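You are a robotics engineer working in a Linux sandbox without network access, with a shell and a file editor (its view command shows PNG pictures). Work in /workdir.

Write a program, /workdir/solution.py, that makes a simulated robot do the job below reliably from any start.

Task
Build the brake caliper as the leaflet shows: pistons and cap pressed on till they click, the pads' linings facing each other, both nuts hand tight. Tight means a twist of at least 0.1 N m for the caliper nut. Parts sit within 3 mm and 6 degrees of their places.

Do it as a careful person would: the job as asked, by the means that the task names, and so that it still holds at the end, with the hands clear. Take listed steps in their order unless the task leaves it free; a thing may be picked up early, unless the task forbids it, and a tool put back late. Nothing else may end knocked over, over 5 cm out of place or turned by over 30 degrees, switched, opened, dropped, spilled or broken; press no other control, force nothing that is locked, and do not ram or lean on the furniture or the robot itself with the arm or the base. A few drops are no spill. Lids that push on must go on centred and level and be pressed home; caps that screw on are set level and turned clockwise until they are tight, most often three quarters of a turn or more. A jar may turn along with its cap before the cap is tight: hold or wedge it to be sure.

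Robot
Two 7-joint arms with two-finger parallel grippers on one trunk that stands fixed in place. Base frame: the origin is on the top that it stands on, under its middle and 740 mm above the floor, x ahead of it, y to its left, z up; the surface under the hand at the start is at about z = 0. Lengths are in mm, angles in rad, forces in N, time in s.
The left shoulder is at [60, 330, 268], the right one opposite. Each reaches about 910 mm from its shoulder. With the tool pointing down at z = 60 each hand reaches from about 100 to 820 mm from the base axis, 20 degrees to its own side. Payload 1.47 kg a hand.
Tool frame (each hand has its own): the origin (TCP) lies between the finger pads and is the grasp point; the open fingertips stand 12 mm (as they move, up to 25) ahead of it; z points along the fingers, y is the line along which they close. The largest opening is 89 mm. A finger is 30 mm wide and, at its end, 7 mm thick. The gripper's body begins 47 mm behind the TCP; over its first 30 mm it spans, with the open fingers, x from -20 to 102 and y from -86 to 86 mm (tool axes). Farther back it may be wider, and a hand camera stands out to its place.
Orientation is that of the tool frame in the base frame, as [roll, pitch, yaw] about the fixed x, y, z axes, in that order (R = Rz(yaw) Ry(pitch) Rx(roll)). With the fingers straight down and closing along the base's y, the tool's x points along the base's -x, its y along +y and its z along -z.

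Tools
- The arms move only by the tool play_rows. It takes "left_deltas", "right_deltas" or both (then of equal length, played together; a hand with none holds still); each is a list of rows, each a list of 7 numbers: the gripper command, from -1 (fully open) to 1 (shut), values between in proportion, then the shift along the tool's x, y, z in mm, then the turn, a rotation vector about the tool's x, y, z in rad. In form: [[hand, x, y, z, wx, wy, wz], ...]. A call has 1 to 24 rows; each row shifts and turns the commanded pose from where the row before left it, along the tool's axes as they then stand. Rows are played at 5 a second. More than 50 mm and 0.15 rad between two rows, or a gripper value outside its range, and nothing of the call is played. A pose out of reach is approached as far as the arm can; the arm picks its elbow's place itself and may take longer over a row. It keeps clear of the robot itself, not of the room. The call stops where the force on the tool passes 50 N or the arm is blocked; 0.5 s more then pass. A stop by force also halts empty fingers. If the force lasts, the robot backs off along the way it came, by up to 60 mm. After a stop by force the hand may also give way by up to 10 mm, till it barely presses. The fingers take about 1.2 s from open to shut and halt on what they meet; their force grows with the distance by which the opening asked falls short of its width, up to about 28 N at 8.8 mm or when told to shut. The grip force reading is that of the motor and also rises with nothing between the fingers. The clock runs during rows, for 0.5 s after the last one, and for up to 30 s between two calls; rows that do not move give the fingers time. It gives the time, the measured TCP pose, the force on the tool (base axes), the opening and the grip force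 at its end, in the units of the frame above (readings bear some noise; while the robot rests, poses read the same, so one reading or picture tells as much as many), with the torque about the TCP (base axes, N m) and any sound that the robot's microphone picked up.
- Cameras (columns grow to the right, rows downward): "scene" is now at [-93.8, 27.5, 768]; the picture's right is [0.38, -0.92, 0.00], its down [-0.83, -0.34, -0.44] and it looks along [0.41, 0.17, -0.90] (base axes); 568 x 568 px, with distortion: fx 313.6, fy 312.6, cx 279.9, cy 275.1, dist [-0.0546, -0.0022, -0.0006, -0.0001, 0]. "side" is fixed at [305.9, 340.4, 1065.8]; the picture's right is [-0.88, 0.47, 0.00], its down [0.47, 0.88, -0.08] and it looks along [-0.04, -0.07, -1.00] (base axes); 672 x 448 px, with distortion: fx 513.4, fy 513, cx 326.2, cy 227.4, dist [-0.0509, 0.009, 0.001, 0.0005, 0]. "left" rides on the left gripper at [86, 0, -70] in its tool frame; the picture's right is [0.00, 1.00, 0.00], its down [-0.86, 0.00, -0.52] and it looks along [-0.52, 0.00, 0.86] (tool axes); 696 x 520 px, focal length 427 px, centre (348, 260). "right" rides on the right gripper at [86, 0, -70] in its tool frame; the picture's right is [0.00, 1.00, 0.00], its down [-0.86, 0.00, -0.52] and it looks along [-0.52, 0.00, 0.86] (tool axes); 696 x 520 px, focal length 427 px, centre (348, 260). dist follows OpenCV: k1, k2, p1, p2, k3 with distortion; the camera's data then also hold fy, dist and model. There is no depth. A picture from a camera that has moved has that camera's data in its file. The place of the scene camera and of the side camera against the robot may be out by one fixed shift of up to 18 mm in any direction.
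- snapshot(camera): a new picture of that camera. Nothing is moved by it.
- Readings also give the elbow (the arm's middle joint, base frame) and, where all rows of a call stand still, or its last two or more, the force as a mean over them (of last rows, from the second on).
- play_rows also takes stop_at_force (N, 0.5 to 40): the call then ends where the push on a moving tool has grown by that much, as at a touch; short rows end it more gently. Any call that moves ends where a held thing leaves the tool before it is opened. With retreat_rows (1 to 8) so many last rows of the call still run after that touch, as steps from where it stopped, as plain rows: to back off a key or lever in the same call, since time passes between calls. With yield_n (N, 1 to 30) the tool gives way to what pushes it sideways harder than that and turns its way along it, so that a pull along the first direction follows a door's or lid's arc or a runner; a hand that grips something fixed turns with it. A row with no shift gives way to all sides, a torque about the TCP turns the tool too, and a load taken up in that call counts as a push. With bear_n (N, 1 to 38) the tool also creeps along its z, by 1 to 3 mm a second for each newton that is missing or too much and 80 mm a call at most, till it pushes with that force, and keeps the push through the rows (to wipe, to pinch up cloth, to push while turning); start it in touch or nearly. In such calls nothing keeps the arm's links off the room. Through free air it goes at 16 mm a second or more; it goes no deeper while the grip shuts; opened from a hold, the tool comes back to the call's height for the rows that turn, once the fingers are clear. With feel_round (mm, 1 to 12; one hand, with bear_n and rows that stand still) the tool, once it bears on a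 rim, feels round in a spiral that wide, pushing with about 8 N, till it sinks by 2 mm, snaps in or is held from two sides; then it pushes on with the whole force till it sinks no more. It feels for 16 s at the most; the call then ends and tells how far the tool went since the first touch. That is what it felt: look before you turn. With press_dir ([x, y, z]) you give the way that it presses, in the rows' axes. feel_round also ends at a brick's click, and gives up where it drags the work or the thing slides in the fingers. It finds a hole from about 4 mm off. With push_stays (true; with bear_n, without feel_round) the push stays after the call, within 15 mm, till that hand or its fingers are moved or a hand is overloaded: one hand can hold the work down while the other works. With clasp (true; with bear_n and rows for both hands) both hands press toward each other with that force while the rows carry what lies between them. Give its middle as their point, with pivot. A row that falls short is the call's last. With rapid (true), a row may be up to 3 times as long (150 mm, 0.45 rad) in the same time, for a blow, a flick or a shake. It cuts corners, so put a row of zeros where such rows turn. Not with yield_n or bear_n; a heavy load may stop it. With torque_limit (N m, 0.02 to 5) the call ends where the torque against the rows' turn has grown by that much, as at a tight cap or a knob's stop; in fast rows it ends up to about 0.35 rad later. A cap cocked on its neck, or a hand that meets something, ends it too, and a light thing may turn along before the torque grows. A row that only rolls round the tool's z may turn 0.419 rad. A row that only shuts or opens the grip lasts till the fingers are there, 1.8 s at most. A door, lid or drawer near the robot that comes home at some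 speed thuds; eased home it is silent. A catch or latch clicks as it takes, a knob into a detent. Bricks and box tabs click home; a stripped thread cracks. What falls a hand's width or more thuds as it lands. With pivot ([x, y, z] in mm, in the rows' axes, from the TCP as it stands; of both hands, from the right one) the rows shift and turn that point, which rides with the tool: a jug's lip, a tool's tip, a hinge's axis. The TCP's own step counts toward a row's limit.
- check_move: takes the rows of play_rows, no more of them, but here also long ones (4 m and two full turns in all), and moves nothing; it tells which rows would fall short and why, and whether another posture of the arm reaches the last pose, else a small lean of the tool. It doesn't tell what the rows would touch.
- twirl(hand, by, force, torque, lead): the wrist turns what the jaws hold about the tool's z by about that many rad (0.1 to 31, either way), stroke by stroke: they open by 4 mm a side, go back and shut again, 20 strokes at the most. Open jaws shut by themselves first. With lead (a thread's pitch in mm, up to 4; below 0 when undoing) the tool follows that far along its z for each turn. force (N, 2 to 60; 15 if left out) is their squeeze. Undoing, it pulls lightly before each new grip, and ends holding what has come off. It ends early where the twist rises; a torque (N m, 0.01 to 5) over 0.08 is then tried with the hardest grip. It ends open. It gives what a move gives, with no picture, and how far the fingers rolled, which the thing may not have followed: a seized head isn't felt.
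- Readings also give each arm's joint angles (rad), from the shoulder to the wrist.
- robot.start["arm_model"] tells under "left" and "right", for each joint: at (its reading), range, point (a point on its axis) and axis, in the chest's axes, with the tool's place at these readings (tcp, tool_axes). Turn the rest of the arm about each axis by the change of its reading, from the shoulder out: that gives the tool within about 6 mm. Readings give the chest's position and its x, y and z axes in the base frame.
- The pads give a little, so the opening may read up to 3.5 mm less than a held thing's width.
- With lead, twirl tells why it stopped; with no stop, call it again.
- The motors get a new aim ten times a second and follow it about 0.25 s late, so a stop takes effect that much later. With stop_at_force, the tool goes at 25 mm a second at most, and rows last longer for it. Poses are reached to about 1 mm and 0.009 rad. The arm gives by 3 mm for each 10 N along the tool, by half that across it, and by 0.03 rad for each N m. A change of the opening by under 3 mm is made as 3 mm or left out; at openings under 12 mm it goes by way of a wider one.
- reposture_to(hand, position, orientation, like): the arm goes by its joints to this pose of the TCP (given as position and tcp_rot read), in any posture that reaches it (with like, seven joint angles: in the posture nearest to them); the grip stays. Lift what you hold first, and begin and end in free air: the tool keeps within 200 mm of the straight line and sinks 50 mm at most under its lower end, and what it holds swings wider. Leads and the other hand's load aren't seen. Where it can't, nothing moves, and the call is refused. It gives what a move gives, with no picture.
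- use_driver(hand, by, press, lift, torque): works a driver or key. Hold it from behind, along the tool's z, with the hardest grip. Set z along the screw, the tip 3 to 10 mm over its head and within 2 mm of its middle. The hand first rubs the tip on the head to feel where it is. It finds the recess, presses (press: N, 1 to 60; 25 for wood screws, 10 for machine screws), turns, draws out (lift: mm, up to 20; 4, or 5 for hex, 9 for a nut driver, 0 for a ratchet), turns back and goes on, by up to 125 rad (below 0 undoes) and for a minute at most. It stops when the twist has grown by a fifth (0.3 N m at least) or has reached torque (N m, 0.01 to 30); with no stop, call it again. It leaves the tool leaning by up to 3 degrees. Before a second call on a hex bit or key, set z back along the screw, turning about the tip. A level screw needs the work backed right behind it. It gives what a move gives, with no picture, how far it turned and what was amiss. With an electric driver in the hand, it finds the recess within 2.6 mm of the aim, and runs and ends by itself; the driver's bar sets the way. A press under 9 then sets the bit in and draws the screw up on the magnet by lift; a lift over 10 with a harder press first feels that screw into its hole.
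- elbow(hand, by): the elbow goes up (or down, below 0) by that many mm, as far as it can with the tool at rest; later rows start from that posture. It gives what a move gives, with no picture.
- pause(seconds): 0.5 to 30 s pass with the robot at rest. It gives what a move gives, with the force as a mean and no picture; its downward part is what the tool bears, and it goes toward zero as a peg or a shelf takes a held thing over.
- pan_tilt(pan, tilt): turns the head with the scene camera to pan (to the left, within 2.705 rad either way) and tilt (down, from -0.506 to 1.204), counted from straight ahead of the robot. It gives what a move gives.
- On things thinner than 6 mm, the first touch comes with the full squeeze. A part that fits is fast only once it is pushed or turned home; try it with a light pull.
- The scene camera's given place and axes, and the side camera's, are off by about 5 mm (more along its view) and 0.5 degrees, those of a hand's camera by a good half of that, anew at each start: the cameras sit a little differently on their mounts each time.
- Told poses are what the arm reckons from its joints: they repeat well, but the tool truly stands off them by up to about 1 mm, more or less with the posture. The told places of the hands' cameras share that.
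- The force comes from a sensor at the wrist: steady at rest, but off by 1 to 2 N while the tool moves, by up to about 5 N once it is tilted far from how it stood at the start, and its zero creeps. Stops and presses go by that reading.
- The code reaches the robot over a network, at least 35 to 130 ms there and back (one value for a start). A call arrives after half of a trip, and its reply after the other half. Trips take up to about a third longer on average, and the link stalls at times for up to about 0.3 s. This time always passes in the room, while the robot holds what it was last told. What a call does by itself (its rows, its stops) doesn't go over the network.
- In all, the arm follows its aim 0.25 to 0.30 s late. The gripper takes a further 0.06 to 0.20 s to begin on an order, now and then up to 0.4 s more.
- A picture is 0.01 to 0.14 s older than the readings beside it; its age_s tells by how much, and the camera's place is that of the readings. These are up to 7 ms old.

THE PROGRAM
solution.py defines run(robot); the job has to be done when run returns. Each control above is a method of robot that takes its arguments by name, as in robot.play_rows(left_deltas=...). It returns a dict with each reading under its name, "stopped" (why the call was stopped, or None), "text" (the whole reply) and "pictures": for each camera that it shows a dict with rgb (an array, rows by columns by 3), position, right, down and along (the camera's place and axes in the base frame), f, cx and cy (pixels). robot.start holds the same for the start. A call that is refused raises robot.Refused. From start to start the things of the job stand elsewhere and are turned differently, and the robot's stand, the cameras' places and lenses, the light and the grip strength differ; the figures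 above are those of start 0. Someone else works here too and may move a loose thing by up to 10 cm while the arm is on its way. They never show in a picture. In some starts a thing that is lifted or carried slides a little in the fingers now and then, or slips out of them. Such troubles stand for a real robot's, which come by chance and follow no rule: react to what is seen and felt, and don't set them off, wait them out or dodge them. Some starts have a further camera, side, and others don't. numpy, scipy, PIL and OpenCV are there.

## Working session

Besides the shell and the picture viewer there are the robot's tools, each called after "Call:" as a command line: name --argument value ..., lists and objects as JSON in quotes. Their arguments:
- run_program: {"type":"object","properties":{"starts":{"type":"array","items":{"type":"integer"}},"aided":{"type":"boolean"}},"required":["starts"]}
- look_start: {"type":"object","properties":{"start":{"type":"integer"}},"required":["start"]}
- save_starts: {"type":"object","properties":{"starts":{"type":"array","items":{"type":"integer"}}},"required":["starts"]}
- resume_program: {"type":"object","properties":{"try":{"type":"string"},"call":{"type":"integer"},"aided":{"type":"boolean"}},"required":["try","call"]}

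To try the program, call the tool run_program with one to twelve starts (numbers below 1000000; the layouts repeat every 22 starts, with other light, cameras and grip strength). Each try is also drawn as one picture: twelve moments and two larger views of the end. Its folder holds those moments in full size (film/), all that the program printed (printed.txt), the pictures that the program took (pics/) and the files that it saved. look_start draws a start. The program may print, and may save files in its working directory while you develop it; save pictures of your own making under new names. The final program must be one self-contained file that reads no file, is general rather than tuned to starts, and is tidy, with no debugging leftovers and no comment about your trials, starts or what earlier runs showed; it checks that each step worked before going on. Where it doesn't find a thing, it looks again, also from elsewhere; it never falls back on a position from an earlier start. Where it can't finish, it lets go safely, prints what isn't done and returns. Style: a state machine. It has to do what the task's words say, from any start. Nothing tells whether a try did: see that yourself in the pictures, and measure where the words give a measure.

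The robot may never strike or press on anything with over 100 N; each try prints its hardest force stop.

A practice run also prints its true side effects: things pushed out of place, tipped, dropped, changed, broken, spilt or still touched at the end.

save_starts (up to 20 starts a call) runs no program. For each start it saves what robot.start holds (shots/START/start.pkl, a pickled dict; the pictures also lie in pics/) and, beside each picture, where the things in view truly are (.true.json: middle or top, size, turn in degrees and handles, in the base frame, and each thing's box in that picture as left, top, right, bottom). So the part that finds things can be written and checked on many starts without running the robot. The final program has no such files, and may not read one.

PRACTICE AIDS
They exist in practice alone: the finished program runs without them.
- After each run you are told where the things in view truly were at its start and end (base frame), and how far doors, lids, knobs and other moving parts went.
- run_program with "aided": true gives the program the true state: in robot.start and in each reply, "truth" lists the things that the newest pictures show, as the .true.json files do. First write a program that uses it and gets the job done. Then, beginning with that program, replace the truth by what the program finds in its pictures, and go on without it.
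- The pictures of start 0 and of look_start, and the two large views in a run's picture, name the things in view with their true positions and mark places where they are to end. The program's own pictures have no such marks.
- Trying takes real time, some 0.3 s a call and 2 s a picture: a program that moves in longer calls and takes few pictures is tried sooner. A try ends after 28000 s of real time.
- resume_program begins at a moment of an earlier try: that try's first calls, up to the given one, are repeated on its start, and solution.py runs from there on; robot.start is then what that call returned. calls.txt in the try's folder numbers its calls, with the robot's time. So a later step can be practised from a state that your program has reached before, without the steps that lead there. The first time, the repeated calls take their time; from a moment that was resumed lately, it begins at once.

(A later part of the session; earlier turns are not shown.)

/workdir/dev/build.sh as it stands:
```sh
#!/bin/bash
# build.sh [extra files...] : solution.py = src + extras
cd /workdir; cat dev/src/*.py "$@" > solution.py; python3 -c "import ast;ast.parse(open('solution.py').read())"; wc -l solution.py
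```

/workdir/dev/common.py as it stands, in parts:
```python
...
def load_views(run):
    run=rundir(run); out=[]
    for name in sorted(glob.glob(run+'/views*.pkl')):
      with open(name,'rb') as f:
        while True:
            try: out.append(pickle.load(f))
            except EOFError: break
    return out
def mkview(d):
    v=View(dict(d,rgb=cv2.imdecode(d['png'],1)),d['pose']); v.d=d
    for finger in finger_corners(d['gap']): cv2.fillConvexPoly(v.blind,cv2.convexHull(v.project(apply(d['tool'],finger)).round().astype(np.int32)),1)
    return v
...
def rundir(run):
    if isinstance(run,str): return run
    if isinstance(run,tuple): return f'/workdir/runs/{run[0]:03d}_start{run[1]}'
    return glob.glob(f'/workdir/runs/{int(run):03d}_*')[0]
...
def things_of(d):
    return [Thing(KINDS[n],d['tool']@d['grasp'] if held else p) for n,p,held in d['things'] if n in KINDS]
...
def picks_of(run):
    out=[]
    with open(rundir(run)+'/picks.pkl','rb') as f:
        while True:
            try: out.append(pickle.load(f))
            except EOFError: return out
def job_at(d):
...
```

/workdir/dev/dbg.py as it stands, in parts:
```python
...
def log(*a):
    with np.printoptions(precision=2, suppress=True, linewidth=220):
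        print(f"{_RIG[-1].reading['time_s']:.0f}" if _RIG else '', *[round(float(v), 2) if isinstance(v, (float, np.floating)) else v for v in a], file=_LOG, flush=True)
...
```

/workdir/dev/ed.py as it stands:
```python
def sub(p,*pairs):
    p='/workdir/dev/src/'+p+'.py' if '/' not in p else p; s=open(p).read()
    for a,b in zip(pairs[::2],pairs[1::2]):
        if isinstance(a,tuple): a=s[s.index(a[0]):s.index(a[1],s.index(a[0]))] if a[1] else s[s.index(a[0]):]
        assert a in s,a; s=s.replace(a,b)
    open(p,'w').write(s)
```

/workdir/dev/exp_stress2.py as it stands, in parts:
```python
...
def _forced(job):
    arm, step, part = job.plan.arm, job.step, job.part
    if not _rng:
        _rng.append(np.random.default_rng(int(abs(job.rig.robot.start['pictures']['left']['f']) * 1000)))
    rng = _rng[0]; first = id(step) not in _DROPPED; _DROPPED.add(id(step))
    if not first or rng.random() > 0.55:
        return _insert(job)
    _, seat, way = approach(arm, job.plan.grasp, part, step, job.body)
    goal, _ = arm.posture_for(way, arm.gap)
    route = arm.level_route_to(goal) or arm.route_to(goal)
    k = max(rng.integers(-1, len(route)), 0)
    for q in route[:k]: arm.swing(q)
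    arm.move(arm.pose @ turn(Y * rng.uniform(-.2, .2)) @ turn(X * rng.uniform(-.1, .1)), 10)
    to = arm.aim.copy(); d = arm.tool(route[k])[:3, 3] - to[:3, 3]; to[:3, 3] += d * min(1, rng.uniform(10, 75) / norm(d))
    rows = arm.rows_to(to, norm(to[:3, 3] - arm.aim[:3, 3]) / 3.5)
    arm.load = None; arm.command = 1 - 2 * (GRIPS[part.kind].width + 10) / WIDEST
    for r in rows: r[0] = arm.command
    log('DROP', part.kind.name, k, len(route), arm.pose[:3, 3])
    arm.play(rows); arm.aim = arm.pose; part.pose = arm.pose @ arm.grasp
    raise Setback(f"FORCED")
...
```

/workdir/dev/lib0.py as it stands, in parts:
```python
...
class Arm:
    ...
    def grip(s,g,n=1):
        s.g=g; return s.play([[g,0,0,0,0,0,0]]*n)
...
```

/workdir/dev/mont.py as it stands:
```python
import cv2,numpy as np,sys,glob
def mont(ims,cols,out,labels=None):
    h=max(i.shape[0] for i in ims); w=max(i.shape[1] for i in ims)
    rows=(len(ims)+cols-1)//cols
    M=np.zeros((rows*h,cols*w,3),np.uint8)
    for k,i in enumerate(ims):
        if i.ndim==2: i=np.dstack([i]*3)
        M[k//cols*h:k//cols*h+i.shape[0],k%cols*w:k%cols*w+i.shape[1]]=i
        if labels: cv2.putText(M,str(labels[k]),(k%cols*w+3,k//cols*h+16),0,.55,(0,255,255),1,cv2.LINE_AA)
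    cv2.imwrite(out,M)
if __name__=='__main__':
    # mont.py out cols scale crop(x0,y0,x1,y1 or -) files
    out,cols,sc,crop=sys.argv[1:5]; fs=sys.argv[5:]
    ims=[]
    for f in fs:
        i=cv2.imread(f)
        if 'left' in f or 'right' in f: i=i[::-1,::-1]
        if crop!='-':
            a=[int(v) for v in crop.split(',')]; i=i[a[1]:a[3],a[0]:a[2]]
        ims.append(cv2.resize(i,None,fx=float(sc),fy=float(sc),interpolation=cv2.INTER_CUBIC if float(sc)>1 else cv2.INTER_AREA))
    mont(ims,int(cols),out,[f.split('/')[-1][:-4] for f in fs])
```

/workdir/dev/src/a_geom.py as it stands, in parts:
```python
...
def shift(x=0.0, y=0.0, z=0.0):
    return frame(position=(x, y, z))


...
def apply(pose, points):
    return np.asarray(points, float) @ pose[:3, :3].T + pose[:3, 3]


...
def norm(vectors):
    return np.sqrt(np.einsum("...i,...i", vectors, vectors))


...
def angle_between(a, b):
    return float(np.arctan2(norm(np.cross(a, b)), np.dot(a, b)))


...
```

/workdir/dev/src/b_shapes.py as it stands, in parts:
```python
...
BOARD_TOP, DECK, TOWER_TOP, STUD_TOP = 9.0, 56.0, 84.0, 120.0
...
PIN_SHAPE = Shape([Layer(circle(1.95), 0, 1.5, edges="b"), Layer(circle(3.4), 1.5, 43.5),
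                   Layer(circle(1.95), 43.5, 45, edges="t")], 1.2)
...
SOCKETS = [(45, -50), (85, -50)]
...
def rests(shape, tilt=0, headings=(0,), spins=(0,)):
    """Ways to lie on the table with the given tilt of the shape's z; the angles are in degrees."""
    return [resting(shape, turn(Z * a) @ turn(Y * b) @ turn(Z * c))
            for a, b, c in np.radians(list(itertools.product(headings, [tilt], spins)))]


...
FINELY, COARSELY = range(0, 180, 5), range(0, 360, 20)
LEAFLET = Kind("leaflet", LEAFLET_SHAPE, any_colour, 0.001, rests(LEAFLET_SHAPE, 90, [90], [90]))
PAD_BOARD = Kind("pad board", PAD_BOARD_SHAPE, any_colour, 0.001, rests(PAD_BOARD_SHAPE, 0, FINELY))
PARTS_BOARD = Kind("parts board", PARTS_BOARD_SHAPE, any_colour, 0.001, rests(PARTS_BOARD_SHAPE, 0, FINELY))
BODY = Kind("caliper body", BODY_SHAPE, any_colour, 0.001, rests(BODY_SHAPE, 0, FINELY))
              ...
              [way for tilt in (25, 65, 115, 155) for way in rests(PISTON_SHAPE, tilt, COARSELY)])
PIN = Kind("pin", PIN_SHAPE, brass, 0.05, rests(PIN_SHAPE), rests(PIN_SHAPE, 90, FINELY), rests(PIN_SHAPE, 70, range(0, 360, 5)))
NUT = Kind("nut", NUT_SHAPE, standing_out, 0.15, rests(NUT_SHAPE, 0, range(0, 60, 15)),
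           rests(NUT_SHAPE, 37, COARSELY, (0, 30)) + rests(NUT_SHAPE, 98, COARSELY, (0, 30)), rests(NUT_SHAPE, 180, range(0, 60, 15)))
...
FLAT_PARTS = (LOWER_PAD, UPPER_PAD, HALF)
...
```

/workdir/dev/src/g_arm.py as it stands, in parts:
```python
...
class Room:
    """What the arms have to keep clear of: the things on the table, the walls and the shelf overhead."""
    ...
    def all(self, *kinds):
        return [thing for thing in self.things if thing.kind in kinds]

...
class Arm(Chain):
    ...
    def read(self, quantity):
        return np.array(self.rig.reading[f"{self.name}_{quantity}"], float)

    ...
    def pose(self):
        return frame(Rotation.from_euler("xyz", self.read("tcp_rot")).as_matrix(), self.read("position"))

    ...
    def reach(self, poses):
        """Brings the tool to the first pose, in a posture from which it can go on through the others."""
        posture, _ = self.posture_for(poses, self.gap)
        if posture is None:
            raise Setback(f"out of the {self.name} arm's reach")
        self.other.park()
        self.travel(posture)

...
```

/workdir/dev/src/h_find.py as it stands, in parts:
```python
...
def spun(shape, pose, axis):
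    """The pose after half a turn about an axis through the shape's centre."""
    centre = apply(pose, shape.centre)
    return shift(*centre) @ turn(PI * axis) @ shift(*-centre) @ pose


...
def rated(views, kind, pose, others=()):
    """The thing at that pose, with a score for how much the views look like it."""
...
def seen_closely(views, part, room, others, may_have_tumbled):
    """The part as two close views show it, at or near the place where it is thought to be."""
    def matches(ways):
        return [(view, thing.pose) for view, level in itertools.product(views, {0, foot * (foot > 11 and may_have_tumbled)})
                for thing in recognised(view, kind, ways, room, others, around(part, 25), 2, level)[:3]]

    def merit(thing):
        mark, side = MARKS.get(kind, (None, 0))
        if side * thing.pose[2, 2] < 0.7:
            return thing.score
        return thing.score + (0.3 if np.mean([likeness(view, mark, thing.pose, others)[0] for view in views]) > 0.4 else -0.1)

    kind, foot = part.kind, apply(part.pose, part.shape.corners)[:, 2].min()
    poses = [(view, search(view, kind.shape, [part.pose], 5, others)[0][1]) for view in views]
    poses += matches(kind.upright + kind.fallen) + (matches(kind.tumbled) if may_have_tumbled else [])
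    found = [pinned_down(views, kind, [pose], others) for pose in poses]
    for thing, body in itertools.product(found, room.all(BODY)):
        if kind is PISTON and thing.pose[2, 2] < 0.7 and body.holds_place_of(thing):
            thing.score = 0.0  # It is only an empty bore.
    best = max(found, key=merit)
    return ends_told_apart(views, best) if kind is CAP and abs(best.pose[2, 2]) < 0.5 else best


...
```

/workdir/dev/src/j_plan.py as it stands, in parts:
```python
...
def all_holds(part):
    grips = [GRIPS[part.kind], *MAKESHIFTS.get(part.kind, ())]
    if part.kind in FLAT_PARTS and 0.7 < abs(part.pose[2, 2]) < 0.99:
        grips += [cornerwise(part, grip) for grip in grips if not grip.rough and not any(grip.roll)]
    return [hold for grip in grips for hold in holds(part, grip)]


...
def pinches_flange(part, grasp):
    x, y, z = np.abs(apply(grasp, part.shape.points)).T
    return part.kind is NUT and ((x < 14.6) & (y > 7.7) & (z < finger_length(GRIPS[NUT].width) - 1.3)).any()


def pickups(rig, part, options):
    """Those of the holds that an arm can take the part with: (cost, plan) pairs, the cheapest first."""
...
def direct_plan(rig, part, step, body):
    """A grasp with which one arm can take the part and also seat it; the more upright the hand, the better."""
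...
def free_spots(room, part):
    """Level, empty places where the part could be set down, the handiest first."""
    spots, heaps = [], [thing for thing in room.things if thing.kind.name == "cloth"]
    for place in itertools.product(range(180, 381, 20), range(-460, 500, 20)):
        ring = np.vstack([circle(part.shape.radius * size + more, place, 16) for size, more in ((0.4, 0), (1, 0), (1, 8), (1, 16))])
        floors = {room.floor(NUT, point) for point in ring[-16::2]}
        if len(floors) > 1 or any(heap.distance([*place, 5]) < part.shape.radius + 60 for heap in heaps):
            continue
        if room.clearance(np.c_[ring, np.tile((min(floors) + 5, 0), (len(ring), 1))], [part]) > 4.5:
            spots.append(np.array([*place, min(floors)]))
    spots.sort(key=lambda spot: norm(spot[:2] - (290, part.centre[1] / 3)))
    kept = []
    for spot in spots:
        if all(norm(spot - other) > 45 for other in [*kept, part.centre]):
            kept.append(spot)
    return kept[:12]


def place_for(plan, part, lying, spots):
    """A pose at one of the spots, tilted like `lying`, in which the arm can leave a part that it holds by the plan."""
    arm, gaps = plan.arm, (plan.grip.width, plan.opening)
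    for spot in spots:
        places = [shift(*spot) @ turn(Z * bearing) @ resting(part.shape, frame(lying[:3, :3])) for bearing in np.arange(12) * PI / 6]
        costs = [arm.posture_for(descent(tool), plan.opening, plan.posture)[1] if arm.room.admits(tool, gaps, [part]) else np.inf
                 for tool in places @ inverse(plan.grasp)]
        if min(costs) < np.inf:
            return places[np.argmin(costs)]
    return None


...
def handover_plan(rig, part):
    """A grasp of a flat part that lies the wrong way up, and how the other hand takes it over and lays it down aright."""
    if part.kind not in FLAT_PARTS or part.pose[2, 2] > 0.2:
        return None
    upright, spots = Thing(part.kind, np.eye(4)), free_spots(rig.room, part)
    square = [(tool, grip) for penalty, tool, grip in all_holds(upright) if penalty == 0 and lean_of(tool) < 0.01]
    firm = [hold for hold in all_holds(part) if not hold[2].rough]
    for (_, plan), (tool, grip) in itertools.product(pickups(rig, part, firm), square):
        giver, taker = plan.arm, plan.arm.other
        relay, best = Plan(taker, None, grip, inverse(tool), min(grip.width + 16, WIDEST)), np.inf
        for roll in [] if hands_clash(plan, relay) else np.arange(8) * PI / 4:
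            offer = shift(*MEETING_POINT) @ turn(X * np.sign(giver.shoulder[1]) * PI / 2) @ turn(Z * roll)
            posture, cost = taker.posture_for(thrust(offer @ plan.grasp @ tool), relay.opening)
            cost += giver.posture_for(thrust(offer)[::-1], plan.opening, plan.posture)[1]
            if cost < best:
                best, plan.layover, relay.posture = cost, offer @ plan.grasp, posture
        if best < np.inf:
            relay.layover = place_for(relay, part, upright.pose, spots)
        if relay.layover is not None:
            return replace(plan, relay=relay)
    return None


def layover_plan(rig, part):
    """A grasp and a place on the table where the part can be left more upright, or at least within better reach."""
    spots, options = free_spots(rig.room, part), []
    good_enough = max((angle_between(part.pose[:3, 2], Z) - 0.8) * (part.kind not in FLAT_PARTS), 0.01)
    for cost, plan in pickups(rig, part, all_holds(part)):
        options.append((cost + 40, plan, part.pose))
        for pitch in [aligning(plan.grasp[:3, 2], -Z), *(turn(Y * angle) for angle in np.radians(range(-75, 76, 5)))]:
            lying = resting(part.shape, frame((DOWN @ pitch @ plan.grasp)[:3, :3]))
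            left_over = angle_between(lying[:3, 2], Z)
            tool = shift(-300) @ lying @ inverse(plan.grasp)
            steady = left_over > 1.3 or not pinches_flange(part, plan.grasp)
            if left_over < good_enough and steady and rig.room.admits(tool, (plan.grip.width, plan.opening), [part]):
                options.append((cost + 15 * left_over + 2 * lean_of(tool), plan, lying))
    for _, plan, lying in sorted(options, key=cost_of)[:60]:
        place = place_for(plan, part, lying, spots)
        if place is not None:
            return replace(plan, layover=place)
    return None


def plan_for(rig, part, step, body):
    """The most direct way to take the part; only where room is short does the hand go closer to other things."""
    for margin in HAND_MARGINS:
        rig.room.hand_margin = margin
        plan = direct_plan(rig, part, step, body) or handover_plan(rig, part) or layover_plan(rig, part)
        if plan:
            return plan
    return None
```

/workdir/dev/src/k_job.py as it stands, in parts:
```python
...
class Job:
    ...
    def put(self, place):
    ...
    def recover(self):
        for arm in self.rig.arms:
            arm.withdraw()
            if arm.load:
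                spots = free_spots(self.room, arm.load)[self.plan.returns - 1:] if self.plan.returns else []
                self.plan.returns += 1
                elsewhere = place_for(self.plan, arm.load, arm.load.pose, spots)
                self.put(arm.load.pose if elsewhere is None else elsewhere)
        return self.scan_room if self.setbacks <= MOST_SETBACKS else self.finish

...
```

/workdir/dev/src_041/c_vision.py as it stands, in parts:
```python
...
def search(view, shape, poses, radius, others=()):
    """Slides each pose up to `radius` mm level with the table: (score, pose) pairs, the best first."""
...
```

```bash
cd /workdir/dev; python3 - <<'E'
from ed import sub
sub('j_plan','''        if len(floors) > 1 or any(heap''','''        if floors not in ({0}, {BOARD_TOP}) or any(heap''',
'''def place_for(plan, part, lying, spots):
    """A pose at one of the spots, tilted like `lying`, in which the arm can leave a part that it holds by the plan."""
''','''def places_for(plan, part, lying, spots):
    """Poses at the spots, tilted like `lying`, in which the arm can leave a part that it holds by the plan, the handiest first."""
''','''        if min(costs) < np.inf:
            return places[np.argmin(costs)]
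    return None
''','''        yield from (places[index] for index in np.argsort(costs) if costs[index] < np.inf)
''','relay.layover = place_for(relay, part, upright.pose, spots)','relay.layover = next(places_for(relay, part, upright.pose, spots), None)',
'''def layover_plan(rig, part):
''','''def turnabout_plan(rig, part, step, body):
    """A pin does not stay on its end, so it is laid down pointing a way that lets an arm take and seat it."""
    if part.kind is not PIN:
        return None
    spots = free_spots(rig.room, part)
    for _, plan in pickups(rig, part, all_holds(part))[:3]:
        for place in places_for(plan, part, part.pose, spots):
            if direct_plan(rig, replace(part, pose=place), step, body):
                return replace(plan, layover=place)
    return None


def layover_plan(rig, part):
''','''            steady = left_over > 1.3 or not pinches_flange(part, plan.grasp)
''','''            steady = part.kind is not PIN and (left_over > 1.3 or not pinches_flange(part, plan.grasp))
''','''        place = place_for(plan, part, lying, spots)
        if place is not None:
            return replace(plan, layover=place)
    return None
''','''        for place in places_for(plan, part, lying, spots):
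            return replace(plan, layover=place)
    return None
''','''        plan = direct_plan(rig, part, step, body) or handover_plan(rig, part) or layover_plan(rig, part)
''','''        plan = direct_plan(rig, part, step, body)
        if not plan and part.kind is PIN and abs(part.pose[2, 2]) < 0.7:
            part.pose = spun(part.shape, part.pose, part.pose[:3, 0])  # It goes in either end first.
            plan = direct_plan(rig, part, step, body)
        plan = plan or handover_plan(rig, part) or turnabout_plan(rig, part, step, body) or layover_plan(rig, part)
''')
sub('k_job','''                elsewhere = place_for(self.plan, arm.load, arm.load.pose, spots)
                self.put(arm.load.pose if elsewhere is None else elsewhere)
''','''                self.put(next(places_for(self.plan, arm.load, arm.load.pose, spots), arm.load.pose))
''')
sub('b_shapes','''rests(PIN_SHAPE, 90, FINELY), rests(PIN_SHAPE, 70, range(0, 360, 5)))''','''rests(PIN_SHAPE, 90, FINELY),
           [way for tilt in (58, 72) for way in rests(PIN_SHAPE, tilt, range(0, 360, 5))])''')
sub('h_find','''    poses = [(view, search(view, kind.shape, [part.pose], 5, others)[0][1]) for view in views]
''','''    guesses = [(part.pose, 5)] + [(shift(z=14) @ part.pose, 12)] * may_have_tumbled
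    poses = [(view, search(view, kind.shape, [pose], reach, others)[0][1]) for view in views for pose, reach in guesses]
''')
E
grep -n "place_for" src/* mock*.py dbg.py exp_*.py
cat > t.py <<'E'
from common import *
import time, re
for run,T in (((43,412),1130),((43,435),741)):
    d=min(picks_of(run),key=lambda d:abs(d['t']-T))
    job=job_at(d); part=job.part; rig=job.rig
    job.room.things=[t for t in job.room.things if t in job.known or t is part]
    if run[1]==435: part.pose=shift(300,20,0)@rests(PIN_SHAPE,90,[0])[0]
    t=time.time(); p=turnabout_plan(rig,part,job.step,job.body); print(run,p and p.layover[:3,3],round(time.time()-t))
ims=[]
for s,c in ((433,(158,371,22)),(435,(223,93,46)),(434,(171,362,13))):
    V=load_views((43,s)); c=np.array(c,float); L=open(rundir((43,s))+'/log.txt').read()
    for T in [int(x) for x in re.findall(r'(\d+) (?:==|!!) inspect ',L)][-8:]:
        ids=[i for i,d in enumerate(V) if d['t']<=T+.6][-2:]
        vs=[mkview(V[i]) for i in ids]; al=things_of(V[ids[-1]])
        part=min([t for t in al if t.kind is PIN],key=lambda t:norm(t.centre-c))
        if norm(part.centre-c)>40: continue
        room=Room(); room.things=th=[t for t in al if t.kind in (BODY,PAD_BOARD,PARTS_BOARD,LEAFLET,*FLAT_PARTS)]
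        t=seen_closely(vs,part,room,th,True)
        print(s,T,(t.centre-c).round(1),t.pose[2,2].round(2),round(t.score,2),[round(rated([v],PIN,t.pose,th).score,2) for v in vs])
E
timeout 550 python3 t.py
```

```text
(43, 412) [ 302.42 -161.85    3.39] 6
(43, 435) None 34
433 1706 [ 0.6 -0.3 -1.2] 0.46 0.71 [0.7, 0.73]
433 1837 [ 1.5  1.8 -2.8] 0.33 0.6 [0.63, 0.4]
433 1958 [ 2.3  1.  -9.2] -0.04 0.83 [0.82, 0.83]
433 2085 [-4.6  2.5 -9.3] 0.3 0.59 [0.59, 0.0]
433 2225 [ 3.9  1.4 -6.7] 0.05 0.77 [0.69, 0.85]
433 2487 [ 2.6  2.9 -7.6] 0.02 0.59 [0.54, 0.64]
433 2618 [ 3.   1.5 -7.6] 0.02 0.81 [0.73, 0.88]
435 1150 [ 1.   0.1 -0.2] 1.0 0.81 [0.77, 0.86]
435 1287 [ 25.8  19.9 -36.8] -0.07 0.38 [0.08, 0.68]
435 1425 [-16.3  22.7 -40.4] 0.03 0.43 [0.86, 0.01]
434 1208 [-0.2 -0.7 -1.1] 0.26 0.68 [0.71, 0.65]
434 1363 [1.2 0.5 7.7] 0.51 0.48 [0.6, 0.36]
434 1494 [-2.1 -5.3 13.4] 0.31 0.47 [0.47, 0.0]
434 1633 [-0.5 -0.8 -1.3] -0.0 0.62 [0.71, 0.53]
434 1789 [2.3 0.8 1.2] -0.0 0.76 [0.0, 0.76]
434 1920 [-0.4 -0.9  1.3] -0.0 0.6 [0.66, 0.55]
434 2226 [-0.4 -0.6 -1.5] 0.3 0.6 [0.56, 0.64]
```

```bash
cd /workdir/dev; python3 - <<'E'
from ed import sub
sub('j_plan','''            steady = part.kind is not PIN and (left_over > 1.3 or not pinches_flange(part, plan.grasp))
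''','''            steady = left_over > 1.3 or not pinches_flange(part, plan.grasp)
''','''    """A grasp and a place on the table where the part can be left more upright, or at least within better reach."""
    spots, options = free_spots(rig.room, part), []
    good_enough = max((angle_between(part.pose[:3, 2], Z) - 0.8) * (part.kind not in FLAT_PARTS), 0.01)
''','''    """A grasp and a place where the part can be left more upright, a pin in a socket, or at least within better reach."""
    spots, options = free_spots(rig.room, part), []
    sockets = [apply(board.pose, (*socket, BOARD_TOP)) for board in rig.room.all(PAD_BOARD) for socket in SOCKETS]
    good_enough = max((angle_between(part.pose[:3, 2], Z) - 0.8) * (part.kind not in (*FLAT_PARTS, PIN)), 0.01)
''','''        for place in places_for(plan, part, lying, spots):
            return''','''        for place in places_for(plan, part, lying, sockets if part.kind is PIN and lying[2, 2] > 0.9 else spots):
            return''')
E
cat > t.py <<'E'
from common import *
import time, re
d=min(picks_of((43,435)),key=lambda d:abs(d['t']-741))
job=job_at(d); part=job.part; rig=job.rig
job.room.things=[t for t in job.room.things if t in job.known or t is part]
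for h in (0,60,120,200):
    part.pose=shift(300,20,0)@rests(PIN_SHAPE,90,[h])[0]
    t=time.time(); p=layover_plan(rig,part); print(p and (p.layover[:3,3],p.layover[2,2],p.grip.point),round(time.time()-t))
E
timeout 550 python3 t.py
sed -e 's/if not first or rng.random() > 0.55:/if not first or part.kind is not PIN:/' -e 's/k = max(rng.integers(-1, len(route)), 0)/k = rng.integers(len(route) \/\/ 2, len(route))/' exp_stress2.py > exp_stress3.py
cat >> exp_stress3.py <<'E'
_steps = leaflet_steps
def leaflet_steps(): return _steps()[2:4]
E
./build.sh /workdir/dev/dbg.py /workdir/dev/exp_stress3.py
```

```text
(array([225.74, 140.81,   8.98]), np.float64(1.0), (0, 0, 38)) 6
(array([225.74, 140.81,   8.98]), np.float64(1.0), (0, 0, 38)) 7
(array([225.74, 140.81,   8.98]), np.float64(1.0), (0, 0, 38)) 8
(array([321.14, -32.3 ,   3.4 ]), np.float64(6.123233995736766e-17), (0, 0, 7)) 5
2242 solution.py
```

Call:
run_program --starts '[435,432,434,437]' --aided true

```text
start 435: the program ran to its end; ended at 524 s after 264 calls; force stops 0; side effects: none; picture: runs/044_start435/film.png
truly, at the start (base frame, mm): caliper body middle [201.0, -48.0, 60.0], turned 101.0 degrees; pad pin middle [225.0, 140.0, 32.0], turned -90.0 degrees; brake pad middle [321.0, 240.0, 23.0], turned -90.0 degrees; pad pin middle [225.0, 100.0, 32.0], turned -90.0 degrees; brake pad middle [321.0, 130.0, 23.0], turned 90.0 degrees; outer caliper half middle [337.0, -257.0, 33.0], turned -172.0 degrees; brake piston middle [225.0, 260.0, 20.0], turned -90.0 degrees; caliper nut middle [210.0, -160.0, 8.0], turned 97.0 degrees; brake piston middle [225.0, 197.0, 20.0], turned -90.0 degrees; caliper nut middle [261.0, -353.0, 15.0], turned 108.0 degrees; bleed nipple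 cap middle [235.0, -225.0, 16.0], turned -20.0 degrees; brake caliper leaflet middle [539.0, 109.0, 133.0], turned -83.0 degrees; brake pad board middle [275.0, 185.0, 12.0], turned -90.0 degrees; orange t-shirt middle [517.0, -298.0, 44.0], its own corners (two of the hem, then the upper outer ends) [[423.0, -306.0, 4.0], [527.0, -279.0, 2.0], [436.0, -427.0, 12.0], [448.0, -238.0, 1.0]], the middle of its top edge [627.0, -330.0, 5.0], 12% lying open; caliper parts board middle [275.0, -265.0, 9.0], turned -90.0 degrees
truly, at the end (base frame, mm): caliper body middle [201.0, -48.0, 60.0], turned 101.0 degrees; pad pin middle [176.0, -27.0, 61.0], turned -38.0 degrees; brake pad middle [321.0, 240.0, 23.0], turned -90.0 degrees; pad pin middle [186.0, -78.0, 61.0], turned -5.0 degrees; brake pad middle [321.0, 131.0, 23.0], turned 90.0 degrees; outer caliper half middle [337.0, -257.0, 33.0], turned -172.0 degrees; brake piston middle [225.0, 260.0, 20.0], turned -90.0 degrees; caliper nut middle [210.0, -160.0, 8.0], turned 97.0 degrees; brake piston middle [225.0, 197.0, 20.0], turned -90.0 degrees; caliper nut middle [261.0, -353.0, 15.0], turned 108.0 degrees; bleed nipple cap middle [235.0, -225.0, 16.0], turned -20.0 degrees; orange t-shirt middle [517.0, -298.0, 44.0], its own corners (two of the hem, then the upper outer ends) [[423.0, -306.0, 4.0], [527.0, -279.0, 2.0], [436.0, -427.0, 12.0], [448.0, -238.0, 1.0]], the middle of its top edge [627.0, -330.0, 5.0], 12% lying open; caliper parts board middle [275.0, -265.0, 9.0], turned -90.0 degrees
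Setback: FORCED
Setback: FORCED
The caliper is built.

start 432: the program ran to its end; ended at 737 s after 360 calls; force stops 0; side effects: none; picture: runs/044_start432/film.png
truly, at the start (base frame, mm): caliper body middle [314.0, 103.0, 60.0], turned -12.0 degrees; pad pin middle [275.0, 290.0, 32.0], turned -90.0 degrees; brake pad middle [371.0, 390.0, 23.0], turned -90.0 degrees; pad pin middle [275.0, 250.0, 32.0], turned -90.0 degrees; brake pad middle [371.0, 280.0, 23.0], turned 90.0 degrees; outer caliper half middle [237.0, -196.0, 27.0], turned 143.0 degrees; brake piston middle [275.0, 410.0, 20.0], turned -90.0 degrees; caliper nut middle [321.0, -220.0, 10.0], turned -88.0 degrees; brake piston middle [275.0, 347.0, 20.0], turned -90.0 degrees; caliper nut middle [274.0, -29.0, 15.0], turned 147.0 degrees; bleed nipple cap middle [412.0, -197.0, 16.0], turned 72.0 degrees; brake caliper leaflet middle [555.0, 216.0, 133.0], turned -91.0 degrees; orange t-shirt middle [567.0, -148.0, 44.0], its own corners (two of the hem, then the upper outer ends) [[473.0, -156.0, 4.0], [577.0, -129.0, 2.0], [486.0, -277.0, 12.0], [498.0, -88.0, 1.0]], the middle of its top edge [677.0, -180.0, 5.0], 12% lying open; brake pad board middle [325.0, 335.0, 12.0], turned -90.0 degrees; caliper parts board middle [325.0, -116.0, 9.0], turned -91.0 degrees
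truly, at the end (base frame, mm): caliper body middle [314.0, 103.0, 60.0], turned -12.0 degrees; pad pin middle [293.0, 128.0, 61.0], turned 7.0 degrees; brake pad middle [371.0, 390.0, 23.0], turned -90.0 degrees; pad pin middle [343.0, 117.0, 61.0], turned -126.0 degrees; brake pad middle [371.0, 280.0, 23.0], turned 90.0 degrees; outer caliper half middle [237.0, -196.0, 27.0], turned 143.0 degrees; brake piston middle [275.0, 410.0, 20.0], turned -90.0 degrees; caliper nut middle [321.0, -220.0, 10.0], turned -88.0 degrees; brake piston middle [275.0, 347.0, 20.0], turned -90.0 degrees; caliper nut middle [274.0, -29.0, 15.0], turned 147.0 degrees; bleed nipple cap middle [412.0, -197.0, 16.0], turned 72.0 degrees; caliper parts board middle [325.0, -116.0, 9.0], turned -91.0 degrees; orange t-shirt middle [567.0, -148.0, 44.0], its own corners (two of the hem, then the upper outer ends) [[473.0, -156.0, 4.0], [577.0, -129.0, 2.0], [486.0, -277.0, 12.0], [498.0, -88.0, 1.0]], the middle of its top edge [677.0, -180.0, 5.0], 12% lying open
Setback: FORCED
Setback: FORCED
Setback: the pin slipped out of the fingers
The caliper is built.

start 434: the program ran to its end; ended at 528 s after 265 calls; force stops 0; side effects: none; picture: runs/044_start434/film.png
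truly, at the start (base frame, mm): caliper body middle [232.0, 203.0, 60.0], turned -48.0 degrees; pad pin middle [175.0, 390.0, 32.0], turned -90.0 degrees; brake pad middle [271.0, 490.0, 23.0], turned -90.0 degrees; pad pin middle [175.0, 350.0, 32.0], turned -90.0 degrees; brake pad middle [271.0, 380.0, 23.0], turned 90.0 degrees; outer caliper half middle [225.0, 47.0, 32.0], turned 172.0 degrees; brake piston middle [175.0, 510.0, 20.0], turned -90.0 degrees; caliper nut middle [332.0, 6.0, 8.0], turned 80.0 degrees; brake piston middle [175.0, 447.0, 20.0], turned -90.0 degrees; caliper nut middle [143.0, -95.0, 15.0], turned -40.0 degrees; bleed nipple cap middle [201.0, -63.0, 16.0], turned 111.0 degrees; orange t-shirt middle [467.0, -47.0, 44.0], its own corners (two of the hem, then the upper outer ends) [[373.0, -56.0, 4.0], [477.0, -28.0, 2.0], [386.0, -176.0, 12.0], [398.0, 12.0, 1.0]], the middle of its top edge [577.0, -80.0, 5.0], 12% lying open; caliper parts board middle [225.0, -15.0, 9.0], turned -90.0 degrees; brake caliper leaflet middle [463.0, 350.0, 133.0], turned -88.0 degrees
truly, at the end (base frame, mm): caliper body middle [232.0, 203.0, 60.0], turned -48.0 degrees; pad pin middle [230.0, 236.0, 61.0], turned -30.0 degrees; brake pad middle [271.0, 490.0, 23.0], turned -90.0 degrees; pad pin middle [265.0, 198.0, 61.0], turned 162.0 degrees; brake pad middle [271.0, 380.0, 23.0], turned 90.0 degrees; outer caliper half middle [225.0, 47.0, 32.0], turned 172.0 degrees; brake piston middle [175.0, 510.0, 20.0], turned -90.0 degrees; caliper nut middle [332.0, 6.0, 8.0], turned 80.0 degrees; brake piston middle [175.0, 447.0, 20.0], turned -90.0 degrees; caliper nut middle [143.0, -95.0, 15.0], turned -40.0 degrees; bleed nipple cap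 middle [201.0, -63.0, 16.0], turned 111.0 degrees; orange t-shirt middle [467.0, -47.0, 44.0], its own corners (two of the hem, then the upper outer ends) [[373.0, -56.0, 4.0], [477.0, -28.0, 2.0], [386.0, -176.0, 12.0], [398.0, 12.0, 1.0]], the middle of its top edge [577.0, -80.0, 5.0], 12% lying open
Setback: FORCED
Setback: FORCED
The caliper is built.

start 437: the program ran to its end; ended at 858 s after 449 calls; force stops 0; side effects: none; picture: runs/044_start437/film.png
truly, at the start (base frame, mm): caliper body middle [268.0, 41.0, 60.0], turned 37.0 degrees; pad pin middle [227.0, 250.0, 32.0], turned -89.0 degrees; brake pad middle [322.0, 352.0, 23.0], turned -89.0 degrees; pad pin middle [228.0, 211.0, 32.0], turned -89.0 degrees; brake pad middle [324.0, 242.0, 23.0], turned 91.0 degrees; outer caliper half middle [341.0, -285.0, 28.0], turned -112.0 degrees; brake piston middle [225.0, 370.0, 20.0], turned -89.0 degrees; caliper nut middle [241.0, -205.0, 15.0], turned -44.0 degrees; brake piston middle [266.0, 202.0, 20.0], turned -92.0 degrees; caliper nut middle [210.0, -144.0, 15.0], turned -98.0 degrees; bleed nipple cap middle [219.0, -264.0, 16.0], turned -2.0 degrees; brake caliper leaflet middle [522.0, 191.0, 133.0], turned -94.0 degrees; brake pad board middle [277.0, 296.0, 12.0], turned -89.0 degrees; caliper parts board middle [288.0, -186.0, 9.0], turned -95.0 degrees; orange t-shirt middle [517.0, -198.0, 44.0], its own corners (two of the hem, then the upper outer ends) [[423.0, -206.0, 4.0], [527.0, -179.0, 2.0], [436.0, -327.0, 12.0], [448.0, -138.0, 1.0]], the middle of its top edge [627.0, -230.0, 5.0], 12% lying open
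truly, at the end (base frame, mm): caliper body middle [268.0, 41.0, 60.0], turned 37.0 degrees; pad pin middle [276.0, 73.0, 61.0], turned -141.0 degrees; brake pad middle [322.0, 352.0, 23.0], turned -89.0 degrees; pad pin middle [235.0, 42.0, 61.0], turned -56.0 degrees; brake pad middle [324.0, 242.0, 23.0], turned 91.0 degrees; outer caliper half middle [341.0, -285.0, 28.0], turned -112.0 degrees; brake piston middle [225.0, 370.0, 20.0], turned -89.0 degrees; caliper nut middle [241.0, -205.0, 15.0], turned -44.0 degrees; brake piston middle [266.0, 202.0, 20.0], turned -92.0 degrees; caliper nut middle [210.0, -144.0, 15.0], turned -98.0 degrees; bleed nipple cap middle [219.0, -264.0, 16.0], turned -2.0 degrees; orange t-shirt middle [517.0, -198.0, 44.0], its own corners (two of the hem, then the upper outer ends) [[423.0, -206.0, 4.0], [527.0, -179.0, 2.0], [436.0, -327.0, 12.0], [448.0, -138.0, 1.0]], the middle of its top edge [627.0, -230.0, 5.0], 12% lying open; caliper parts board middle [288.0, -186.0, 9.0], turned -95.0 degrees
Setback: FORCED
Setback: the pin slipped out of the fingers
Setback: the pin is not where it was
Setback: FORCED
The caliper is built.
```

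```bash
cd /workdir/dev; sed -e 's/if not first or rng.random() > 0.55:/if not first:/' exp_stress2.py > exp_stress4.py
cat >> exp_stress4.py <<'E'
_steps = leaflet_steps
def leaflet_steps(): return _steps()[6:7]
E
./build.sh /workdir/dev/dbg.py /workdir/dev/exp_stress4.py
```

```text
2242 solution.py
```

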